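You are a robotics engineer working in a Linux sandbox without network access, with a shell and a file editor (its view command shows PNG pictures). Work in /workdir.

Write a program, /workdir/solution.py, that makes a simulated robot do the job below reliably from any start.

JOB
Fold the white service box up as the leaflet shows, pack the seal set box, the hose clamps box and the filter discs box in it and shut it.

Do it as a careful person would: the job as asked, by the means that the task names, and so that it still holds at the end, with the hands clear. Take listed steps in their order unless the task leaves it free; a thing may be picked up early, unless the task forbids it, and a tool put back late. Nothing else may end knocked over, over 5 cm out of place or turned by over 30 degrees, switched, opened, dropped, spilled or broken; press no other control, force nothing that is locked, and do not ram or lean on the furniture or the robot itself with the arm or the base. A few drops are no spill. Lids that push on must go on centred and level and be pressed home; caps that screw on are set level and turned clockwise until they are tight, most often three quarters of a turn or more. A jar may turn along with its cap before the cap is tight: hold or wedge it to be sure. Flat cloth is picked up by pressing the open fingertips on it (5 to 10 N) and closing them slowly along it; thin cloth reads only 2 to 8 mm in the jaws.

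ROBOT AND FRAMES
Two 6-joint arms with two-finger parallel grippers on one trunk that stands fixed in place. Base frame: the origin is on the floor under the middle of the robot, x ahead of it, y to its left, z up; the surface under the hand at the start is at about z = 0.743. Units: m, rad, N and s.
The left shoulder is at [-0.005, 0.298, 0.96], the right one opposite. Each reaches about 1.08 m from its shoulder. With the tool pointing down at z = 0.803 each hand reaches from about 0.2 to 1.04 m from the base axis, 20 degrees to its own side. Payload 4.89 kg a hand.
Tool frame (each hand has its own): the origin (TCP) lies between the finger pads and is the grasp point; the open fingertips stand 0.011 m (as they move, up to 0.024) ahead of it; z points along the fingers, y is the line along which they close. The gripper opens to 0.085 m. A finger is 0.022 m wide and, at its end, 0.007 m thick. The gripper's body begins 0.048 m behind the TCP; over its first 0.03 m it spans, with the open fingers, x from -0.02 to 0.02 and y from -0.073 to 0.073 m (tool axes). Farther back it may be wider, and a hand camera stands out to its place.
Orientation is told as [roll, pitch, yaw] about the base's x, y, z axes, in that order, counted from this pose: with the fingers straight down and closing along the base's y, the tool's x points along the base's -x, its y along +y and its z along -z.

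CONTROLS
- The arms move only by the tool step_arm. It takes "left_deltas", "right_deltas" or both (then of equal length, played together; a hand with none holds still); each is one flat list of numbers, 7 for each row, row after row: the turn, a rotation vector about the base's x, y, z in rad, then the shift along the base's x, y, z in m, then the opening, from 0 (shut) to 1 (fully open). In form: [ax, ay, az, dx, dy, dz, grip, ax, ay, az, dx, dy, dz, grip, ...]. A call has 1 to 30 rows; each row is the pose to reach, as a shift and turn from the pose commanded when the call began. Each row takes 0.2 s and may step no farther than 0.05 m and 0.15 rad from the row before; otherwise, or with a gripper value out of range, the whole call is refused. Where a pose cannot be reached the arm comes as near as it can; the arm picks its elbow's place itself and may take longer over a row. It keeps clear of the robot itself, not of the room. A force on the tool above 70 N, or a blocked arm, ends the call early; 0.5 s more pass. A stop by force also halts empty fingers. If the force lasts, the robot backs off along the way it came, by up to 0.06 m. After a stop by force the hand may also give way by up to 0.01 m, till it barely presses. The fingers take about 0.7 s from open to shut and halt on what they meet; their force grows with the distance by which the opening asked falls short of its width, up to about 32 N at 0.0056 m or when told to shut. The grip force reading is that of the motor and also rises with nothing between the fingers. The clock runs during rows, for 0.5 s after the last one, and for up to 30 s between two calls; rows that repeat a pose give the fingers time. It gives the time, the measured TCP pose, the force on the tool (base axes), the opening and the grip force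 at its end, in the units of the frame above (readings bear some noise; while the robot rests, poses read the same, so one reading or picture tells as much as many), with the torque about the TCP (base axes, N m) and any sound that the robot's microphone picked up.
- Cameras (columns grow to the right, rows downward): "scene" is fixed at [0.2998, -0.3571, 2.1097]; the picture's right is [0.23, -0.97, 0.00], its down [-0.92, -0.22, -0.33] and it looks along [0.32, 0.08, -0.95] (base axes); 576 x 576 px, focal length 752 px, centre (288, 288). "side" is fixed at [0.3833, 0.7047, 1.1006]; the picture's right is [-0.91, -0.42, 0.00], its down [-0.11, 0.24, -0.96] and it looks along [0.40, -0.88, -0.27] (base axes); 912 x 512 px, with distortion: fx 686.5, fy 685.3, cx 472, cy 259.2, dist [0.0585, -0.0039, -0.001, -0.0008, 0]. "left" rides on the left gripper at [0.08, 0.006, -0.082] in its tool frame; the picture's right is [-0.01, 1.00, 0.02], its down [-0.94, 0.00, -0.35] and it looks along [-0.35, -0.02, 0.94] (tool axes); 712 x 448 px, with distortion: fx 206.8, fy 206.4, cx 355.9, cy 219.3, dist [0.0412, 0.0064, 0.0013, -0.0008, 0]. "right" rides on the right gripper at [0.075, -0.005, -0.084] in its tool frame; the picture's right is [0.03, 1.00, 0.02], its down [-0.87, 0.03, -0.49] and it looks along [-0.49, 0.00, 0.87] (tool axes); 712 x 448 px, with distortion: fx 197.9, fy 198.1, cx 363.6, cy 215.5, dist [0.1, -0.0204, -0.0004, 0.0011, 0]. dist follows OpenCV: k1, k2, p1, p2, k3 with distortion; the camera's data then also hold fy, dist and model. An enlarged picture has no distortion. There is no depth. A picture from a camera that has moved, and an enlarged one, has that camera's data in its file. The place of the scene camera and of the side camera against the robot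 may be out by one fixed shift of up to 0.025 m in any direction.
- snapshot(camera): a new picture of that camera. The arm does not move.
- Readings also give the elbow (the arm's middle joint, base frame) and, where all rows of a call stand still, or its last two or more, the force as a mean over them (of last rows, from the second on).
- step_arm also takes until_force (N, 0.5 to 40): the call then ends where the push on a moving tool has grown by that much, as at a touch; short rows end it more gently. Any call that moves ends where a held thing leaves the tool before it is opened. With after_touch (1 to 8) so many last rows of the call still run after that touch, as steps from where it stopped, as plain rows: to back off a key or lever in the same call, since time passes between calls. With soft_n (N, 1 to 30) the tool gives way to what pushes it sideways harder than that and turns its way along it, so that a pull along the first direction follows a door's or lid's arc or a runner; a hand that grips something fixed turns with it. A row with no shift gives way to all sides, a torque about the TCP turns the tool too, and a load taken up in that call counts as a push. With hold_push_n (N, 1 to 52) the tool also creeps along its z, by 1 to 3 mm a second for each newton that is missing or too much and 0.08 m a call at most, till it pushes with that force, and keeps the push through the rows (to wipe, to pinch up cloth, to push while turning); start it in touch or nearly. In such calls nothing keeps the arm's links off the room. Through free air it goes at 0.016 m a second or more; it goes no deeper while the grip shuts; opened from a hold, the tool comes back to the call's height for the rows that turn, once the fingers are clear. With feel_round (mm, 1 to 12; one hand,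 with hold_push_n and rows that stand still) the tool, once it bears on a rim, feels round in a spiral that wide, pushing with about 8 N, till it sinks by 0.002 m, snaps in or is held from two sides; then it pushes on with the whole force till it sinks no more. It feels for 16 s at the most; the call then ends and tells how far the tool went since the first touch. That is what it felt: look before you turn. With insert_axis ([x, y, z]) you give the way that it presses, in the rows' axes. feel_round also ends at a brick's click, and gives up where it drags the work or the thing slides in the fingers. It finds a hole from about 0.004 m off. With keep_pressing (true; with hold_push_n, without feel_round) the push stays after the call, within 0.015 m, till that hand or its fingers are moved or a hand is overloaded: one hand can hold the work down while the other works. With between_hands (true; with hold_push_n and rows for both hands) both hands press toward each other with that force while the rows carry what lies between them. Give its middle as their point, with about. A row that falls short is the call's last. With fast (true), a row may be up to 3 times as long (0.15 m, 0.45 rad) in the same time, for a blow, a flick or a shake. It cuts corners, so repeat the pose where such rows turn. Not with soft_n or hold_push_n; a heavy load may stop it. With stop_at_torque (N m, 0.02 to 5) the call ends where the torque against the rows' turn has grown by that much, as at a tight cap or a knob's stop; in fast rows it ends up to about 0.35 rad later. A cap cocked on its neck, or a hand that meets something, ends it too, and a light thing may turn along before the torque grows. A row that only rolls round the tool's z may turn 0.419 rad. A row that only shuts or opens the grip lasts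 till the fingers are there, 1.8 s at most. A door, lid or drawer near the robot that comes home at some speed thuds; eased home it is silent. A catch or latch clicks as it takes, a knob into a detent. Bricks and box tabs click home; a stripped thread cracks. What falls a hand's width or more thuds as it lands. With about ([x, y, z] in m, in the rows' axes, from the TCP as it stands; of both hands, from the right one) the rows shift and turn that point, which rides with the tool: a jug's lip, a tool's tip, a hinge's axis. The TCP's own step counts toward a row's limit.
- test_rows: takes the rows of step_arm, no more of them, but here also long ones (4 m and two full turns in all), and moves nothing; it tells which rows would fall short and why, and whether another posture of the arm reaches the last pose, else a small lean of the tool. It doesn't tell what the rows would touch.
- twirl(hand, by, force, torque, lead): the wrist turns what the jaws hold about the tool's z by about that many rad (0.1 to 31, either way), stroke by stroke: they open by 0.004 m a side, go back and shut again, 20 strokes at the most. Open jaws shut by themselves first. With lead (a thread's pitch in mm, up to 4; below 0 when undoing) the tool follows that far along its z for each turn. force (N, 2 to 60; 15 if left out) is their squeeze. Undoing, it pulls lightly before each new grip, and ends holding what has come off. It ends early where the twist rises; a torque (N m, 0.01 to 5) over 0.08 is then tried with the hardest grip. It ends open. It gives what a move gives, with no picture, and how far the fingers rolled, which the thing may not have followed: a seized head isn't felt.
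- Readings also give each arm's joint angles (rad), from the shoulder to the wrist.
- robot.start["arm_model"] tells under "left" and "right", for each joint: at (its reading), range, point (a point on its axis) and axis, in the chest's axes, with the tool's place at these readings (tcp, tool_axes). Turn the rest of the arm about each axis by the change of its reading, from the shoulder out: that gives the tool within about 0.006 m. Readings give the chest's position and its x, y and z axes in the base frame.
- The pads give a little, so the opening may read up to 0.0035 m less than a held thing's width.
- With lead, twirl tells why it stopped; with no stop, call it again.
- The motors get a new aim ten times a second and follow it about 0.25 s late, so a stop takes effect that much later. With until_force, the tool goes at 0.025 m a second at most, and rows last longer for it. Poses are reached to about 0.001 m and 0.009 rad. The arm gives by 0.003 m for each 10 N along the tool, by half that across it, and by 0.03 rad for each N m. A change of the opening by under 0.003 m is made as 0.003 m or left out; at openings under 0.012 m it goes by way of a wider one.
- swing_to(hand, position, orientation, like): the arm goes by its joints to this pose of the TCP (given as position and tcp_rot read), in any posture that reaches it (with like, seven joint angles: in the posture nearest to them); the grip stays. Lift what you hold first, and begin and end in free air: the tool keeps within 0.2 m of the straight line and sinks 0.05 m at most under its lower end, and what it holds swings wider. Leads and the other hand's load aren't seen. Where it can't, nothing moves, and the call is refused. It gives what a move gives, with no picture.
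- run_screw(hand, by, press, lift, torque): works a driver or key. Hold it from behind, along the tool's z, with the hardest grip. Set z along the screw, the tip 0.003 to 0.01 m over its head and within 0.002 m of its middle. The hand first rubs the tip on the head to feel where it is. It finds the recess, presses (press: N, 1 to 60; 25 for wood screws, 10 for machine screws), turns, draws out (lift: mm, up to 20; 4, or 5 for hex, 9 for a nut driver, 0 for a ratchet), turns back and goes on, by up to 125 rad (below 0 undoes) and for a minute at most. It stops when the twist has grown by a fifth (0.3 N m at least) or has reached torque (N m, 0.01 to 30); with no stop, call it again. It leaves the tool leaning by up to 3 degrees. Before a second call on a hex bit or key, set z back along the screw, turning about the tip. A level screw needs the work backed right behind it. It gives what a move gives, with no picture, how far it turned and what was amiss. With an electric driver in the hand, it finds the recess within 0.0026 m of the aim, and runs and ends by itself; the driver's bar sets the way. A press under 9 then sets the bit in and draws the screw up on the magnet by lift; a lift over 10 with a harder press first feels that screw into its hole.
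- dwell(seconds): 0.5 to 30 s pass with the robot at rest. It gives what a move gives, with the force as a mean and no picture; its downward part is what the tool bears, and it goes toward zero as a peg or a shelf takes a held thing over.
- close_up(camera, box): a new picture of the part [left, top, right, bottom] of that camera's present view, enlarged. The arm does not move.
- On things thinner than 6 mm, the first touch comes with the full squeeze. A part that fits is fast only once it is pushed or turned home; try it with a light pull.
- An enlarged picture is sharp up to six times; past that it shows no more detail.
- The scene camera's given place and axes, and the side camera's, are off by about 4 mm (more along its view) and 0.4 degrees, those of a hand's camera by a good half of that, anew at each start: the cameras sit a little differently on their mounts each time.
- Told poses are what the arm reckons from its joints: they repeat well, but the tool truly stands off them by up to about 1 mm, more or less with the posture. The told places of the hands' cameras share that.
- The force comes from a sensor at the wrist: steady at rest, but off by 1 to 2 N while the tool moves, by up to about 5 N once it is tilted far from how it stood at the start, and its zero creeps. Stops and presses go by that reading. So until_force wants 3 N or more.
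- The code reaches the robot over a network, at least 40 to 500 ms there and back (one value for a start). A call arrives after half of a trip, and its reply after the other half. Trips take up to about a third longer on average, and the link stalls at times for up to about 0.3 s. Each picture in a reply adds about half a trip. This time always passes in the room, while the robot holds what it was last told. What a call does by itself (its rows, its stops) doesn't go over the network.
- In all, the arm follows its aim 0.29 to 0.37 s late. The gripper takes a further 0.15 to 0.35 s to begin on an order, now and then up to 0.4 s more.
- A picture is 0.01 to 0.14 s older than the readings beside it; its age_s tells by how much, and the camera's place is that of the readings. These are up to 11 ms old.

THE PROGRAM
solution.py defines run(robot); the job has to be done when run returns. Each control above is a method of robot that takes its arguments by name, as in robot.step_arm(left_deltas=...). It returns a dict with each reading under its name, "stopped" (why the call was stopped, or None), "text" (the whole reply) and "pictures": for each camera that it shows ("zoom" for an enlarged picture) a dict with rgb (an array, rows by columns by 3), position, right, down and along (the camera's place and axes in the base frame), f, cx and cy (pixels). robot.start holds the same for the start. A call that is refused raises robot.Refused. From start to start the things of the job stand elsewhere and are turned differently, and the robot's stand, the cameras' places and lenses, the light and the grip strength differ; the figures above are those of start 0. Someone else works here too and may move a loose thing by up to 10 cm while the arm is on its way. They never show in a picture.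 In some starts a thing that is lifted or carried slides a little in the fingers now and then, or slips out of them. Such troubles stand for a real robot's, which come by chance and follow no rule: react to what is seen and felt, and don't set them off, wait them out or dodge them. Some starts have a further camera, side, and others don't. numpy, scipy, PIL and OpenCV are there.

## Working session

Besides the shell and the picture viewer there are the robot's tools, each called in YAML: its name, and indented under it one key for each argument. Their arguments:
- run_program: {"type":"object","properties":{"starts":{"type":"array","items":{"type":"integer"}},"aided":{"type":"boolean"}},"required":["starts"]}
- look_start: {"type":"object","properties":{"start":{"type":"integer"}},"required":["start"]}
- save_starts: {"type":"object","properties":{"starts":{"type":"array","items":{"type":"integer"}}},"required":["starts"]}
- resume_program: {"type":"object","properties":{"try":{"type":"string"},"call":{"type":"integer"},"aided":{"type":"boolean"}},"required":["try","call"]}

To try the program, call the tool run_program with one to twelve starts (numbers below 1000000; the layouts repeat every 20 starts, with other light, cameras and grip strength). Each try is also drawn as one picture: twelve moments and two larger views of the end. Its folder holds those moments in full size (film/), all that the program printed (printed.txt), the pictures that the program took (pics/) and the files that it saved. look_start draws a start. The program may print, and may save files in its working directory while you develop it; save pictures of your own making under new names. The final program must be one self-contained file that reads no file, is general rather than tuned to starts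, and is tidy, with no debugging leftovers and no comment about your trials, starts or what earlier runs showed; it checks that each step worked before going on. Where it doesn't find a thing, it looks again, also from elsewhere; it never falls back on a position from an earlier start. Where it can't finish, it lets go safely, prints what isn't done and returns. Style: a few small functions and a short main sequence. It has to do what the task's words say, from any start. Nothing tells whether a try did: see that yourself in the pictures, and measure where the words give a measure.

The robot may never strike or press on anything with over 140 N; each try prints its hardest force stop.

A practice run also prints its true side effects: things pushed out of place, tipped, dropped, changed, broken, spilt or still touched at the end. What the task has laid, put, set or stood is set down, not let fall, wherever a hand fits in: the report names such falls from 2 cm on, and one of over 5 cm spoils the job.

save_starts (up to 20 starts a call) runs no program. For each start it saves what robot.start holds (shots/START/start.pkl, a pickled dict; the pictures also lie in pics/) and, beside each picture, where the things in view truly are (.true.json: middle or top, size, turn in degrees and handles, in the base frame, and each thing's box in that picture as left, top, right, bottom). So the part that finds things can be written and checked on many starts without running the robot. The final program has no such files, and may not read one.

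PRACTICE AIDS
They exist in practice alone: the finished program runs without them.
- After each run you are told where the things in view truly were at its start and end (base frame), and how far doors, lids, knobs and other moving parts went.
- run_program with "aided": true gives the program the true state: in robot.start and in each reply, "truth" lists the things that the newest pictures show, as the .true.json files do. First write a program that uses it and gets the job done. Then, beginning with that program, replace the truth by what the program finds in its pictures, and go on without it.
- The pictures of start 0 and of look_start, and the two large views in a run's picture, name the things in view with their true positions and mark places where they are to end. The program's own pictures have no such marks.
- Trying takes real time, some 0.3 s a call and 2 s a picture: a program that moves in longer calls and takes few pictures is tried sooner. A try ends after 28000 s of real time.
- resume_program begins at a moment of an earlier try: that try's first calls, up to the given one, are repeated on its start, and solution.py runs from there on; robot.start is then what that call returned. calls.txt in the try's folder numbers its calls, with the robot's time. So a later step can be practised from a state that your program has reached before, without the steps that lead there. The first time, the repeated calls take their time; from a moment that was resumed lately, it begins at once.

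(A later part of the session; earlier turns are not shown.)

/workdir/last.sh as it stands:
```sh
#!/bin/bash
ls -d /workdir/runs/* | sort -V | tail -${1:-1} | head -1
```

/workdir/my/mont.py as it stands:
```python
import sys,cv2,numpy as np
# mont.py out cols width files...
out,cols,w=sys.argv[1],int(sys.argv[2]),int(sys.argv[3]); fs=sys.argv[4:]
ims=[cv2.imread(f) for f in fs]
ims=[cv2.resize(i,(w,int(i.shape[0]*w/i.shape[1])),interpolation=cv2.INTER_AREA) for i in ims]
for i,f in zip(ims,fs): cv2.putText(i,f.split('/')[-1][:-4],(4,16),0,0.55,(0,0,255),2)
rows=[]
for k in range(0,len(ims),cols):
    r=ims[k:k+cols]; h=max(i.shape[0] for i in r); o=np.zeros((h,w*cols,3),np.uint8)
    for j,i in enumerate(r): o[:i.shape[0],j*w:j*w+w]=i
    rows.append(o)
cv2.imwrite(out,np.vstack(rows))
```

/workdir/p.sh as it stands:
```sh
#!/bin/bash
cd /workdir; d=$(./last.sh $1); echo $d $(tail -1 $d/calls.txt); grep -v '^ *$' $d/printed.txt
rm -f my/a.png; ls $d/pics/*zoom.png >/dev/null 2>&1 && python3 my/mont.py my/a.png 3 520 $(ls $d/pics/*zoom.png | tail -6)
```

```bash
cd /workdir; for k in 4 3 2 1; do ./p.sh $k | sed 's/ B=.*//' | cut -c1-200; done
```

```text
/workdir/runs/046_start0 78 247.3 s step_arm
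blank [0.74, 0.74, 0.18]
agreed 0.8803387334315169 [ 678.8 -151.1  744.4] -31.58990121815778 {'left': [-0.8, 0.14, -1.21, 0.06, -0.11, -0.09], 'right': [0.47, -0.09, 1.32, -0.02, 0.02, 0.05]}
table 0.28 -13.5 -154 610 other 0.06
goal [ 120. -380.    0.] [699.4  80.5 744.4] 7.214267088803581
level 743.2060655334778 [np.float64(749.6601806821252), np.float64(750.276393537995)]
[23] slid t=69 FL [ 3.4 -3.9  7. ] FR [ 1.2 -3.5  8.7]
[27] flat moved [ 18.7 -54.8   0.3] -4.9; fit 0.14 err [-22.7  57.6  -0.3] 5.8 t=80 FL [ 0.1  0.2 -1. ] FR [-1.   0.8 -0.6]
   push -0.9 2.4 [ 7.6 -0.3  2.2]
[36] first t=103 FL [-3.6 -1.4 28.5] FR [ 8.9  0.7 -0.3] sR=21
   push -0.9 2.4 [ 7.1 -0.3  4.7]
[39] end t=115 FL [-3.2 -1.3 28.1] FR [10.9  1.6 11.6] sR=146 efR=-23 ebR=-23
[43] side moved [-0.3 -0.   0.3] -0.3; fit 0.92 err [-0.2  0.8 -0.3] 0.1 t=127 FL [-3.  -0.9 28. ] FR [-1.1  0.5 -0.5] sR=88 efR=-19 ebR=-19
   push -4.0 2.3 [-9.   1.2  1.3]
[53] first t=150 FL [ 1.  -1.1 26.9] FR [-7.8  2.  -1.4] sL=22
   push -4.0 3.4 [-8.7  1.   1.3]
[58] end t=163 FL [ 2.7 -0.7 25.5] FR [-14.2  -3.   14.7] sL=147 efL=-26 ebL=-26
[62] side moved [ 0.9 -0.2  0.3] 0.1; fit 0.87 err [-0.2  0.6 -0.3] -0.0 t=175 FL [ 1.5 -0.7 26.5] FR [-0.8  0.6 -0.1] sL=88 efL=-24 ebL=-24
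[64] end t=189 FL [ 1.6 -0.7 26.3] FR [-1.4 -0.5  0.1] sR=83 efR=141
[68] end t=210 FL [ 1.4 -0.6 26.5] FR [ 0.4 -0.7 -0.1] sL=84 sR=82 efL=142 efR=82
[72] ears moved [ 0.1 -0.4  0.4] 0.0; fit 0.79 err [-0.2  0.9 -0.4] 0.1 t=224 FL [ 1.3 -0.1 26.8] FR [-1.2  0.5 -0.1] efL=82
   ! 78 left hand out of reach, approached as far as the arm can: row 26 (row 26: joint 3 at its end (1 is at the shoulder); short by 0.005 m and 0.07 rad)
Traceback (most recent call last):
  File "solution.py", line 867, in run
    try: trial(RIG[0])
         ~~~~~^^^^^^^^
  File "solution.py", line 905, in trial
    fold_ear(rig,box,side,1); square_up(rig,box,L,side)
    ~~~~~~~~^^^^^^^^^^^^^^^^
  File "solution.py", line 638, in fold_ear
    travel(rig, box, hand, at(-35, 8), 100)
    ~~~~~~^^^^^^^^^^^^^^^^^^^^^^^^^^^^^^^^^
  File "solution.py", line 435, in travel
    rig.move(hand, *way)
    ~~~~~~~~^^^^^^^^^^^^
  File "solution.py", line 125, in move
    return self.follow({hand: poses[1:]}, **options)
           ~~~~~~~~~~~^^^^^^^^^^^^^^^^^^^^^^^^^^^^^^
  File "solution.py", line 118, in follow
    raise Failed(self.reading['stopped'] or 'a pose is out of reach')
<run_path>.Failed: a pose is out of reach
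/workdir/runs/046_start1 101 328.2 s step_arm
blank [0.65, 0.65, 0.65]
agreed 0.9122296173044925 [451.9 -92.5 741.2] -25.30050876210775 {'left': [-1.58, -0.05, -0.2, 0.03, -0.06, -0.05], 'right': [1.03, -0.56, -0.3, 0.05, 0.07, 0.06]}
table 0.48 -5.0 -178 505 other 0.13
goal [ 180. -490.    0.] [455.2 -77.7 741.2] 18.028396015671376
level 738.6141269141245 [np.float64(745.3763484907068), np.float64(745.3763484907068)]
[23] slid t=69 FL [ 2.4 -4.3 10.9] FR [ 1.9 -6.8 10.9]
[27] flat moved [ -1.9 -14.5   0.9] -20.2; fit 0.10 err [ 0.8 13.9 -0.9] 21.0 t=80 FL [-0.1 -0.2  0.4] FR [ 0.3  0.1 -0.7] 
   push 0.1 2.5 [ 8.3 -0.5  2.3]
[36] first t=104 FL [-2.9  0.2 33.1] FR [12.  -1.4 -0.5] sR=22
   push 0.1 2.5 [ 7.5 -1.3  1.3]
[39] end t=114 FL [-2.2  0.2 32.7] FR [ 9.  -1.2 14.2] sR=147 efR=-25 ebR=-25
[43] side moved [-0.2  0.1  0.9] -0.1; fit 1.00 err [-0.5  0.  -0.9] -0.1 t=126 FL [-2.1  0.3 32.5] FR [ 0.3 -0.  -0.9] sR=88 efR=-23 ebR=-23
   push 0.1 3.2 [-7.3 -0.9  5.7]
[52] first t=148 FL [-0.3 -0.4 32.2] FR [-9.6  0.4 -1.1] sL=20
   push 0.1 3.9 [-7.8 -0.7  5.6]
[56] end t=160 FL [ 0.8 -0.1 31.6] FR [-10.7  -1.1  15.3] sL=147 efL=-26 ebL=-26
[60] side moved [1.8 0.1 0.9] 0.2; fit 0.91 err [-0.4  0.  -0.9] -0.1 t=172 FL [ 0.  -0.1 32.1] FR [ 0.5 -0.1 -0.9] sL=88 efL=-21 ebL=-21
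[62] end t=186 FL [ 0.   0.2 31.7] FR [-0.3 -0.7 -0.5] sR=85 efR=140
[66] end t=207 FL [ 0.3 -0.1 31.5] FR [ 0.9 -0.8 -0.8] sL=84 sR=84 efL=143 efR=82
[70] ears moved [0.4 0.2 1. ] 0.0; fit 0.82 err [-0.3 -0.1 -1. ] -0.1 t=221 FL [-0.   0.2 32.1] FR [ 0.  -0.5 -0.3] sL=83 efL=83
[78] end t=252 FL [-2.1  0.3  1.6] FR [-0.9 -1.3 30.5] sR=80 ebR=155
[85] end t=282 FL [ 0.6  1.1 -0.7] FR [-0.6 -1.3 30.9] sL=82 sR=89 ebL=157 ebR=90
[91] back ears moved [0.5 0.2 0.9] -0.1; fit 0.92 err [-0.1 -1.5 -0.9] 0.1 t=301 FL [-0.2  0.5  0.3] FR [-0.8 -1.1 30.9] sL=89 ebL=92
[98] held moved [0.1 1.5 0.9] -0.1; fit 0.78 err [-0.2  0.3 -0.9] 0.0 t=319 FL [-2.6  0.5 31.6] FR [ 0.9  0.2 -0.4] 
   ! 101 stopped in row 3 (right hand): the force on the tool passed its limit at 70 N (the readings are from after the stop); the commanded pose is now the measured one
F,'front',-40)
    ~~~~~~~~~~~^^^^^^^^^
  File "solution.py", line 657, in raise_front
    edge.loosen(32)
    ~~~~~~~~~~~^^^^
  File "solution.py", line 605, in loosen
    self.press()
    ~~~~~~~~~~^^
  File "solution.py", line 589, in press
    self.rig.move(self.hand, self.finger(crease.point(0, crease.length + 6, self.depth)), against(), step=4)
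    ~~~~~~~~~~~~~^^^^^^^^^^^^^^^^^^^^^^^^^^^^^^^^^^^^^^^^^^^^^^^^^^^^^^^^^^^^^^^^^^^^^^^^^^^^^^^^^^^^^^^^^^^
  File "solution.py", line 125, in move
    return self.follow({hand: poses[1:]}, **options)
           ~~~~~~~~~~~^^^^^^^^^^^^^^^^^^^^^^^^^^^^^^
  File "solution.py", line 118, in follow
    raise Failed(self.reading['stopped'] or 'a pose is out of reach')
<run_path>.Failed: stopped in row 3 (right hand): the force on the tool passed its limit at 70 N (the readings are from after the stop); the commanded pose is now the measured one
/workdir/runs/046_start15 190 600.4 s snapshot
blank [0.67, 0.67, 0.67]
agreed 0.9005315110098709 [576.2  97.4 731.7] 157.90641047539478 {'left': [-2.24, -0.41, 1.24, 0.09, -0.16, -0.06], 'right': [-0.89, -0.39, -1.65, 0.02, -0.06, -0.01]}
table 0.26 0.0 -235 475 other 0.06
goal [ 200. -310.    0.] [541.2 262.4 731.7] 13.062584594117709
level 731.1642170086104 [np.float64(738.3599440116359), np.float64(737.4929331587497)]
[23] slid t=67 FL [2.6 2.3 9.2] FR [2.  4.5 9.9]
[27] flat moved [17.8 23.9  0.3] -6.1; fit 0.25 err [-11.  -11.1  -0.3] 5.8 t=78 FL [ 0.4 -0.  -1.1] FR [-0.3 -0.1 -0.2]
   push 0.4 2.3 [9.5 0.9 2. ]
[37] first t=102 FL [12.2 -0.8 -0.1] FR [-3.8  1.4 31.2] sL=22
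   push 0.4 2.3 [7.4 0.8 2.4]
[40] end t=113 FL [11.   2.2 13.1] FR [-3.1  0.8 30.8] sL=146 efL=-24 ebL=-24
[44] side moved [-0.4 -0.6  0.3] 0.4; fit 0.98 err [ 0.4  0.3 -0.3] -0.0 t=125 FL [-0.4 -0.6 -0.4] FR [-3.2  1.  31. ] sL=88 efL=-22 ebL=-22
   push 1.0 1.5 [-9.4 -3.6  3.7]
[53] first t=146 FL [-11.3  -2.9   0.2] FR [ 0.2  2.4 30.8] sR=22
   push 1.0 2.0 [-9.4 -2.4  3.7]
[57] end t=158 FL [-12.4  -0.3  16.2] FR [ 1.7  1.6 31. ] sR=149 efR=-30 ebR=-30
[61] side moved [0.1 0.8 0.3] -0.0; fit 0.94 err [ 0.5 -0.1 -0.3] 0.1 t=170 FL [ 0.3 -0.6 -0.9] FR [ 1.   0.1 31.4] sR=89 efR=-26 ebR=-26
[63] end t=184 FL [-0.8 -1.8 -0.4] FR [ 0.8  0.2 31.5] sL=84 efL=142
[67] end t=204 FL [ 0.5  0.8 -0.4] FR [ 0.8  0.3 31.3] sR=86 efL=82 efR=142
[71] ears moved [-0.5  0.   0.4] -0.1; fit 0.90 err [ 0.4  0.2 -0.4] 0.1 t=218 FL [-0.  -0.4 -1.1] FR [ 0.8  0.2 31.4] efR=82
[80] end t=249 FL [-0.4  2.  29.2] FR [-1.   0.3  0. ] sL=80 ebL=158
[86] end t=277 FL [-0.6  1.4 29.7] FR [ 1.2  1.7 -0.3] sL=89 sR=81 ebL=92 ebR=155
[92] back ears moved [-1.4  0.4  0.3] -0.1; fit 0.84 err [-1.  -1.6 -0.3] 0.2 t=295 FL [-0.4  1.3 29.3] FR [-0.1  0.3 -0. ] sR=90 ebR=90
[100] held moved [0.1 1.2 0.3] -0.1; fit 0.91 err [ 0.3  0.5 -0.3] 0.0 t=315 FL [ 0.6 -0.1 -1.2] FR [-2.5  2.1 29.9]
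   push -1.0 1.5 [-0.7 -9.2  3.3]
[104] first t=328 FL [-1.5 -5.8  1. ] FR [-1.7  2.5 29.8] fw=17 wt=15 iw=14
   push -1.0 1.5 [-0.6 -8.7  3.6]
[108] up t=342 FL [-1.  -1.6 -0.9] FR [-1.8  2.6 30. ] sL=85 sR=85 efL=89 efR=89 fw=89 wt=7 iw=4
[109] top t=346 FL [-3.8 -1.9 12.5] FR [-1.5  2.3 29.3] sL=86 sR=86 efL=98 efR=98 fw=91 wt=71 iw=18
[113] front moved [ 0.1 -0.2  0.4] 0.1; fit 0.80 err [ 1.3  0.6 -0.4] -0.2 t=359 FL [ 0.2 -0.7 -0.5] FR [-1.7  2.2 29.9] efL=84 efR=84 fw=50 wt=40 iw=7
[115] level t=368 FL [ 1.5 -3.1  2.8] FR [-1.7  2.6 30. ] sL=87 sR=87 efL=97 efR=96 fw=91 wt=73 iw=18
[116] 250 t=374 FL [-0.8 -0.6  1.4] FR [-1.8  1.8 29.9] sL=88 sR=88 efL=90 efR=90 fw=89 wt=79 iw=79
[118] shut 9.2 t=378 FL [-0.8 -2.2  1.7] FR [-1.1  1.9 30. ] fw=90 wt=71 iw=109
[119] later 9.2 t=383 FL [-0.8 -2.3  1.6] FR [-1.5  2.2 30. ] 
   ! 123 heard: click, click
[124] pressed t=395 FL [-3.3  1.2 24.8] FR [-0.2  0.9 28.8] sL=89 sR=89 wt=83 iw=97
[126] tray moved [-1.3 -0.7  0.3] 0.2; fit 0.85 err [ 1.1 -0.7 -0.3] -0.1 t=400 FL [-0.  -0.2 -1. ] FR [-1.2  2.  29.8] wt=84 iw=96
[133] held moved [-2.2  1.5  0.3] 0.0; fit 0.80 err [-0.1 -1.  -0.3] 0.1 t=415 FL [-4.5  1.1 27.9] FR [ 0.2 -0.5  0.3]
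   push -1.8 1.5 [-2.   7.8  5.2]
[137] first t=428 FL [-3.8  0.8 27.9] FR [1.1 2.9 1. ] bw=13 flap=5
   push -1.8 1.5 [-0.1  8.4  5.1]
[140] 30 t=440 FL [-3.6  0.1 28.3] FR [0.1 1.4 0.1] bw=15
[141] up t=445 FL [-3.5  0.3 28.3] FR [0.2 1.2 0.3] bw=85 flap=3
[144] back moved [ 0.7 -0.3  1.5] 0.0; fit 0.48 err [-0.4  0.  -1.5] -0.1 t=456 FL [-3.2  0.2 27.9] FR [ 0.3 -0.1  0.3] bw=30 flap=1
[154] laid moved [-0.1  1.4  2.2] 0.1; fit 0.85 err [-0.1 -0.5 -2.2] -0.0 t=480 FL [ 0.1 -0.2 30.4] FR [ 0.3 -0.5  0.4] ebR=89 bw=26 lid=2
   push -0.3 3.3 [ 9.7 -1.7  2.6]
[159] first t=493 FL [-0.1 -0.2 30.9] FR [13.2 -0.8  1.3] wL=21
   push -0.3 3.3 [ 8.9 -0.7  3.8]
[162] end t=504 FL [ 0.1 -0.4 30.6] FR [ 2.3 -0.4  2.7] wL=162
   push 0.5 1.5 [-7.9  3.   6.4]
[168] first t=525 FL [ 0.7 -0.3 29.9] FR [-13.1  -0.2   0.9] wL=95 wR=19
   push 0.5 1.5 [-8.   0.   5.5]
[171] end t=535 FL [ 0.6 -0.3 29.7] FR [-1.9 -0.9  2.4] wR=162
   push -1.8 1.5 [-1.2  8.9  5.5]
[177] first t=557 FL [ 0.2 -0.6 30.3] FR [ 0.4 11.   1.3] wR=96 flap=22
   push -1.8 1.5 [-0.8  7.2  5.2]
[180] end t=567 FL [ 0.1 -0.6 30.3] FR [1.5 2.2 0.5] flap=108
[184] wings moved [0.3 0.3 1.9] -0.0; fit 0.75 err [-0.3  0.2 -1.9] 0.1 t=580 FL [ 0.3 -0.6 30.3] FR [0.4 0.  0.1] ebL=91 flap=62
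[190] ready moved [ 0.3 -0.8  0.2] -0.1; fit 0.88 err [ 0.4 -0.1 -0.2] 0.1 t=600 FL [ 0.3 -0.4 -1. ] FR [ 0.2 -0.3  0.1] bw=27
/workdir/runs/046_start16 194 620.4 s snapshot
blank [0.84, 0.83, 0.84]
agreed 0.8910184141300264 [553.   49.2 750.8] 5.294210644561429 {'left': [0.08, 1.56, 1.17, -0.07, 0.05, -0.02], 'right': [-0.78, 0.34, -0.18, -0.01, -0.05, 0.02]}
table 0.23 13.0 -118 628 other 0.08
goal [ 180. -550.    0.] [595.8 139.1 750.8] 10.299694662941306
level 747.5060823892655 [np.float64(754.360079252017), np.float64(754.1765286796787)]
[24] slid t=69 FL [-1.6 -2.4 11.8] FR [-0.5 -5.1  9.2]
[28] flat moved [-2.2 -6.3  1. ] -1.0; fit 0.99 err [ 0.8  0.4 -1. ] -0.0 t=80 FL [-0.6 -0.4  1.5] FR [ 0.4 -0.6 -0.4] 
   push -1.0 2.3 [7.6 1.9 4.2]
[36] first t=102 FL [-5.7 -1.2 32.1] FR [11.3 -0.2  0.1] sR=21
   push -1.0 3.2 [7.9 1.5 3.6]
[40] end t=114 FL [-5.4 -1.3 31.3] FR [ 8.4  1.1 12.5] sR=145 efR=-22 ebR=-22
[44] side moved [-1.1 -0.7  1. ] -0.6; fit 0.99 err [ 0.4  0.7 -1. ] 0.1 t=127 FL [-4.8 -1.2 31.3] FR [ 1.  -0.6  0.2] sR=87 efR=-18 ebR=-17
   push 0.0 2.3 [-9.1 -2.5  5.9]
[52] first t=148 FL [ 0.2 -0.9 29.7] FR [ 0.5 -1.8  0.2]
   push 0.0 3.7 [-9.5 -2.1  6.6]
[56] end t=160 FL [ 1.8 -0.5 28.1] FR [-10.   -3.   15.4] sL=147 efL=-27 ebL=-27
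[60] side moved [1.9 0.2 1. ] 0.4; fit 0.91 err [ 0.6  0.7 -1. ] 0.0 t=172 FL [ 0.4 -0.4 29.1] FR [ 0.3 -0.6 -0.1] sL=88 efL=-24 ebL=-24
[63] end t=187 FL [ 0.5 -0.8 28.9] FR [ 0.5 -1.6  0.2] sR=83 efR=143
[67] end t=208 FL [ 0.  -0.9 29.1] FR [ 0.  -1.2  0. ] sL=84 sR=82 efL=141 efR=82
[71] ears moved [-1.  -0.8  1.1] 0.1; fit 0.78 err [ 0.9  0.6 -1.1] -0.0 t=222 FL [-0.2 -0.7 29.2] FR [-0.  -0.8 -0.2] efL=82
[78] end t=252 FL [-1.3 -1.6  1.8] FR [-1.   1.3 29.5] sR=78 ebR=157
[84] end t=281 FL [0.6 0.5 1.3] FR [-0.1  1.4 29.4] sL=80 sR=88 ebL=154 ebR=92
[90] back ears moved [-1.7 -0.2  1. ] -0.1; fit 0.99 err [ 1.  -1.8 -1. ] -0.1 t=300 FL [-0.4 -0.4  2.2] FR [-0.3  1.3 29.5] sL=90 ebL=90
[98] held moved [-1.5  1.2  1. ] -0.0; fit 0.82 err [ 0.6  1.  -1. ] 0.0 t=320 FL [-3.  -1.2 33. ] FR [ 0.8 -0.3  0.4]
   push -1.0 1.5 [ 0.1 -8.2  4.2]
[102] first t=333 FL [-2.4  0.7 32.6] FR [ 0.6 -0.8 -0.7] fw=1
   push -1.0 1.5 [ 0.4 -7.9  3.7]
[106] up t=348 FL [-2.1  1.  32.8] FR [-0.2 -2.3 -0.4] sL=85 sR=84 efL=89 efR=89 fw=88 wt=7 iw=4
[107] top t=351 FL [-1.5  0.5 31.7] FR [-0.8 -4.5 13.6] sL=84 efL=99 efR=99 fw=91 wt=64 iw=20
[111] front moved [-0.2 -0.6  1. ] -0.1; fit 0.75 err [ 0.8  1.5 -1. ] -0.0 t=365 FL [-2.1  0.9 32.8] FR [ 0.4 -0.7  0.1] sL=85 sR=85 efL=83 efR=83 fw=51 wt=37 iw=10
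[113] level t=374 FL [-0.8  0.7 32.5] FR [ 1.  -5.2  5.4] efL=98 efR=98 fw=91 wt=63 iw=29
[114] 250 t=380 FL [-0.4  0.6 32. ] FR [ 0.9 -1.6  4.8] sL=87 sR=87 efL=90 efR=90 fw=89 wt=57 iw=101
[116] shut 9.299999999999999 t=384 FL [-0.6  0.8 32.3] FR [ 3.2 -2.7  2.3] sL=88 sR=88 fw=90 wt=62 iw=118
[117] later 9.299999999999999 t=389 FL [-0.6  0.8 32.3] FR [ 2.7 -2.7  1.8]
[123] pressed t=402 FL [ 0.6  0.2 30.7] FR [-1.6 -1.3 27.2] sL=90 sR=90 efL=91 efR=92 fw=54 wt=36 iw=83
[125] tray moved [-1.  -1.4  0.8] -0.1; fit 0.82 err [ 0.5  1.7 -0.8] 0.1 t=407 FL [-0.6  0.4 32.3] FR [ 0.9 -1.1 -0.6] sL=89 sR=88 efL=87 efR=86 fw=52 iw=70
[133] held moved [-2.1 -1.9  0.9] -0.1; fit 0.97 err [ 1.4 -0.9 -0.9] 0.1 t=425 FL [-0.7 -0.9  1.8] FR [-0.8 -0.5 29. ] sL=90 sR=90 efR=87 fw=46 wt=39 iw=82
   push -1.2 2.6 [-0.9  8.3  4.4]
[139] first t=441 FL [0.3 3.  2.1] FR [-1.3 -2.3 29.4] sL=91 sR=91 fw=44 iw=83 bw=11 flap=6
   push -1.2 2.6 [-1.   8.   4.1]
[142] 30 t=453 FL [-2.2  0.3  1.4] FR [-0.7 -3.2 28.8] fw=43 wt=40 iw=82 bw=15 flap=4
[143] up t=459 FL [-0.4  0.1  2.1] FR [-1.5 -5.  29.2] fw=42 bw=85 lid=19 flap=3
[146] back moved [-0.8  2.8 -1.4] -0.2; fit 0.63 err [ 1.2 -2.1  1.4] 0.1 t=469 FL [-0.5 -1.1  1.5] FR [-1.  -4.5 28.8] bw=23 flap=-1
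[156] laid moved [-0.9 -0.9  2.3] -0.1; fit 0.94 err [ 2.  -0.2 -2.3] 0.2 t=494 FL [-0.5 -1.   1.5] FR [-1.1 -0.8 29.7] sL=89 sR=88 efL=86 efR=84 ebL=89 lid=1 flap=0
   push 0.4 3.2 [ 8.2 -1.2  3.2]
[161] first t=507 FL [13.2 -2.   3.7] FR [-1.6 -1.2 30.4] wR=20
   push 0.4 3.2 [10.5 -0.6  2.9]
[164] end t=518 FL [ 1.2 -0.9  4. ] FR [-1.7 -0.9 30. ] wR=164
   push 2.5 1.5 [-10.2   3.7   4.2]
[170] first t=540 FL [-14.3   1.2   3.8] FR [ 1.2 -0.8 29. ] wL=21 wR=96
   push 2.5 1.5 [-7.9  1.9  2.4]
[173] end t=551 FL [-3.  -1.4  4. ] FR [ 0.6 -0.7 29.4] wL=163
   push -0.6 3.8 [-0.8  8.9  4.2]
[181] first t=576 FL [-1.  13.5  2.3] FR [ 0.4 -1.1 29.3] wL=96 flap=21
   push -0.6 3.8 [-1.1  9.4  3.8]
[184] end t=586 FL [1.4 2.4 2.6] FR [ 0.4 -1.2 29.2] efL=85 flap=107
[188] wings moved [-1.5  0.   2.1] -0.2; fit 0.79 err [ 2.   0.7 -2.1] -0.0 t=600 FL [-0.2 -0.7  1.7] FR [ 0.4 -1.  29.4] flap=61
[194] ready moved [-2.  -1.6  0.9] -0.0; fit 0.54 err [ 0.8  1.7 -0.9] -0.2 t=620 FL [-0.4 -0.6  1.7] FR [ 0.9  0.3 -0.7] wt=37 iw=70
```

```bash
cd /workdir; ls -la . src dev my keep
```

```text
.:
total 108
drwxr-xr-x 10 agent agent  4096 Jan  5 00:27 .
drwxr-xr-x 22 root  root   4096 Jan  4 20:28 ..
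-rwxr-xr-x  1 agent agent    48 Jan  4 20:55 b.sh
-rwxr-xr-x  1 agent agent    77 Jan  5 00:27 d.sh
drwxr-xr-x  2 agent agent  4096 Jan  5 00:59 dev
drwxr-xr-x  4 agent agent  4096 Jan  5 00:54 keep
-rwxr-xr-x  1 agent agent    70 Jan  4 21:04 last.sh
drwxr-xr-x  2 agent agent  4096 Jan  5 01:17 my
-rwxr-xr-x  1 agent agent   231 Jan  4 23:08 p.sh
drwxr-xr-x  2 agent agent  4096 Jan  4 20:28 pics
drwxr-xr-x 55 agent agent  4096 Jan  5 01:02 runs
drwxr-xr-x 22 agent agent  4096 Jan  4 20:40 shots
-rw-r--r--  1 agent agent 44944 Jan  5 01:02 solution.py
drwxr-xr-x  2 agent agent  4096 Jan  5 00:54 src
drwxr-xr-x  3 agent agent  4096 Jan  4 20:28 start0

dev:
total 32
drwxr-xr-x  2 agent agent 4096 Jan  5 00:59 .
drwxr-xr-x 10 agent agent 4096 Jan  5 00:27 ..
-rw-r--r--  1 agent agent 5402 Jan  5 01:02 aid.py
-rw-r--r--  1 agent agent 1432 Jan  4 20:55 e1.py
-rw-r--r--  1 agent agent  970 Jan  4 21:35 e2.py
-rw-r--r--  1 agent agent 3795 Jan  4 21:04 lib0.py
-rw-r--r--  1 agent agent 1618 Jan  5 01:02 t.py

keep:
total 28
drwxr-xr-x  4 agent agent 4096 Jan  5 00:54 .
drwxr-xr-x 10 agent agent 4096 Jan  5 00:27 ..
drwxr-xr-x  2 agent agent 4096 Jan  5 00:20 src_037
drwxr-xr-x  2 agent agent 4096 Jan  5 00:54 src_044
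-rw-r--r--  1 agent agent 1484 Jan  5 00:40 t_042.py
-rw-r--r--  1 agent agent  838 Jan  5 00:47 t_043.py
-rw-r--r--  1 agent agent 2122 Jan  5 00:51 t_044.py

my:
total 12208
drwxr-xr-x  2 agent agent    4096 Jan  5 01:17 .
drwxr-xr-x 10 agent agent    4096 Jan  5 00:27 ..
-rw-r--r--  1 agent agent 1550971 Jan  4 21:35 b.png
-rw-r--r--  1 agent agent     716 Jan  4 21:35 cam.py
-rw-r--r--  1 agent agent    2292 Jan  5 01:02 dry.py
-rw-r--r--  1 agent agent     583 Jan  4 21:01 mont.py
-rw-r--r--  1 agent agent    2553 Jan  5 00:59 off.py
-rw-r--r--  1 agent agent     894 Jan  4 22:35 rect.py
-rw-r--r--  1 agent agent 3394513 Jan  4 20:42 scenes0.png
-rw-r--r--  1 agent agent 3199166 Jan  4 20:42 scenes1.png
-rw-r--r--  1 agent agent 3205160 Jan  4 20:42 scenes2.png
-rw-r--r--  1 agent agent 1092380 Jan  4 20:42 scenes3.png
-rw-r--r--  1 agent agent     502 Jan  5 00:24 t1.py
-rw-r--r--  1 agent agent    2441 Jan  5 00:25 t2.py
-rw-r--r--  1 agent agent    1673 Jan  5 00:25 tables.pkl
-rw-r--r--  1 agent agent    1099 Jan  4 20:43 tr.py
-rw-r--r--  1 agent agent     877 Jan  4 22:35 wide.py

src:
total 56
drwxr-xr-x  2 agent agent  4096 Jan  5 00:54 .
drwxr-xr-x 10 agent agent  4096 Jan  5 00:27 ..
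-rw-r--r--  1 agent agent  6683 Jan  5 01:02 10_motion.py
-rw-r--r--  1 agent agent 10915 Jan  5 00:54 20_sight.py
-rw-r--r--  1 agent agent  3138 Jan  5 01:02 25_table.py
-rw-r--r--  1 agent agent  1850 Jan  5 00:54 30_hands.py
-rw-r--r--  1 agent agent  3789 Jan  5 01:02 35_survey.py
-rw-r--r--  1 agent agent  8602 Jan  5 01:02 40_fold.py
-rw-r--r--  1 agent agent  2947 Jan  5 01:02 60_shut.py
```

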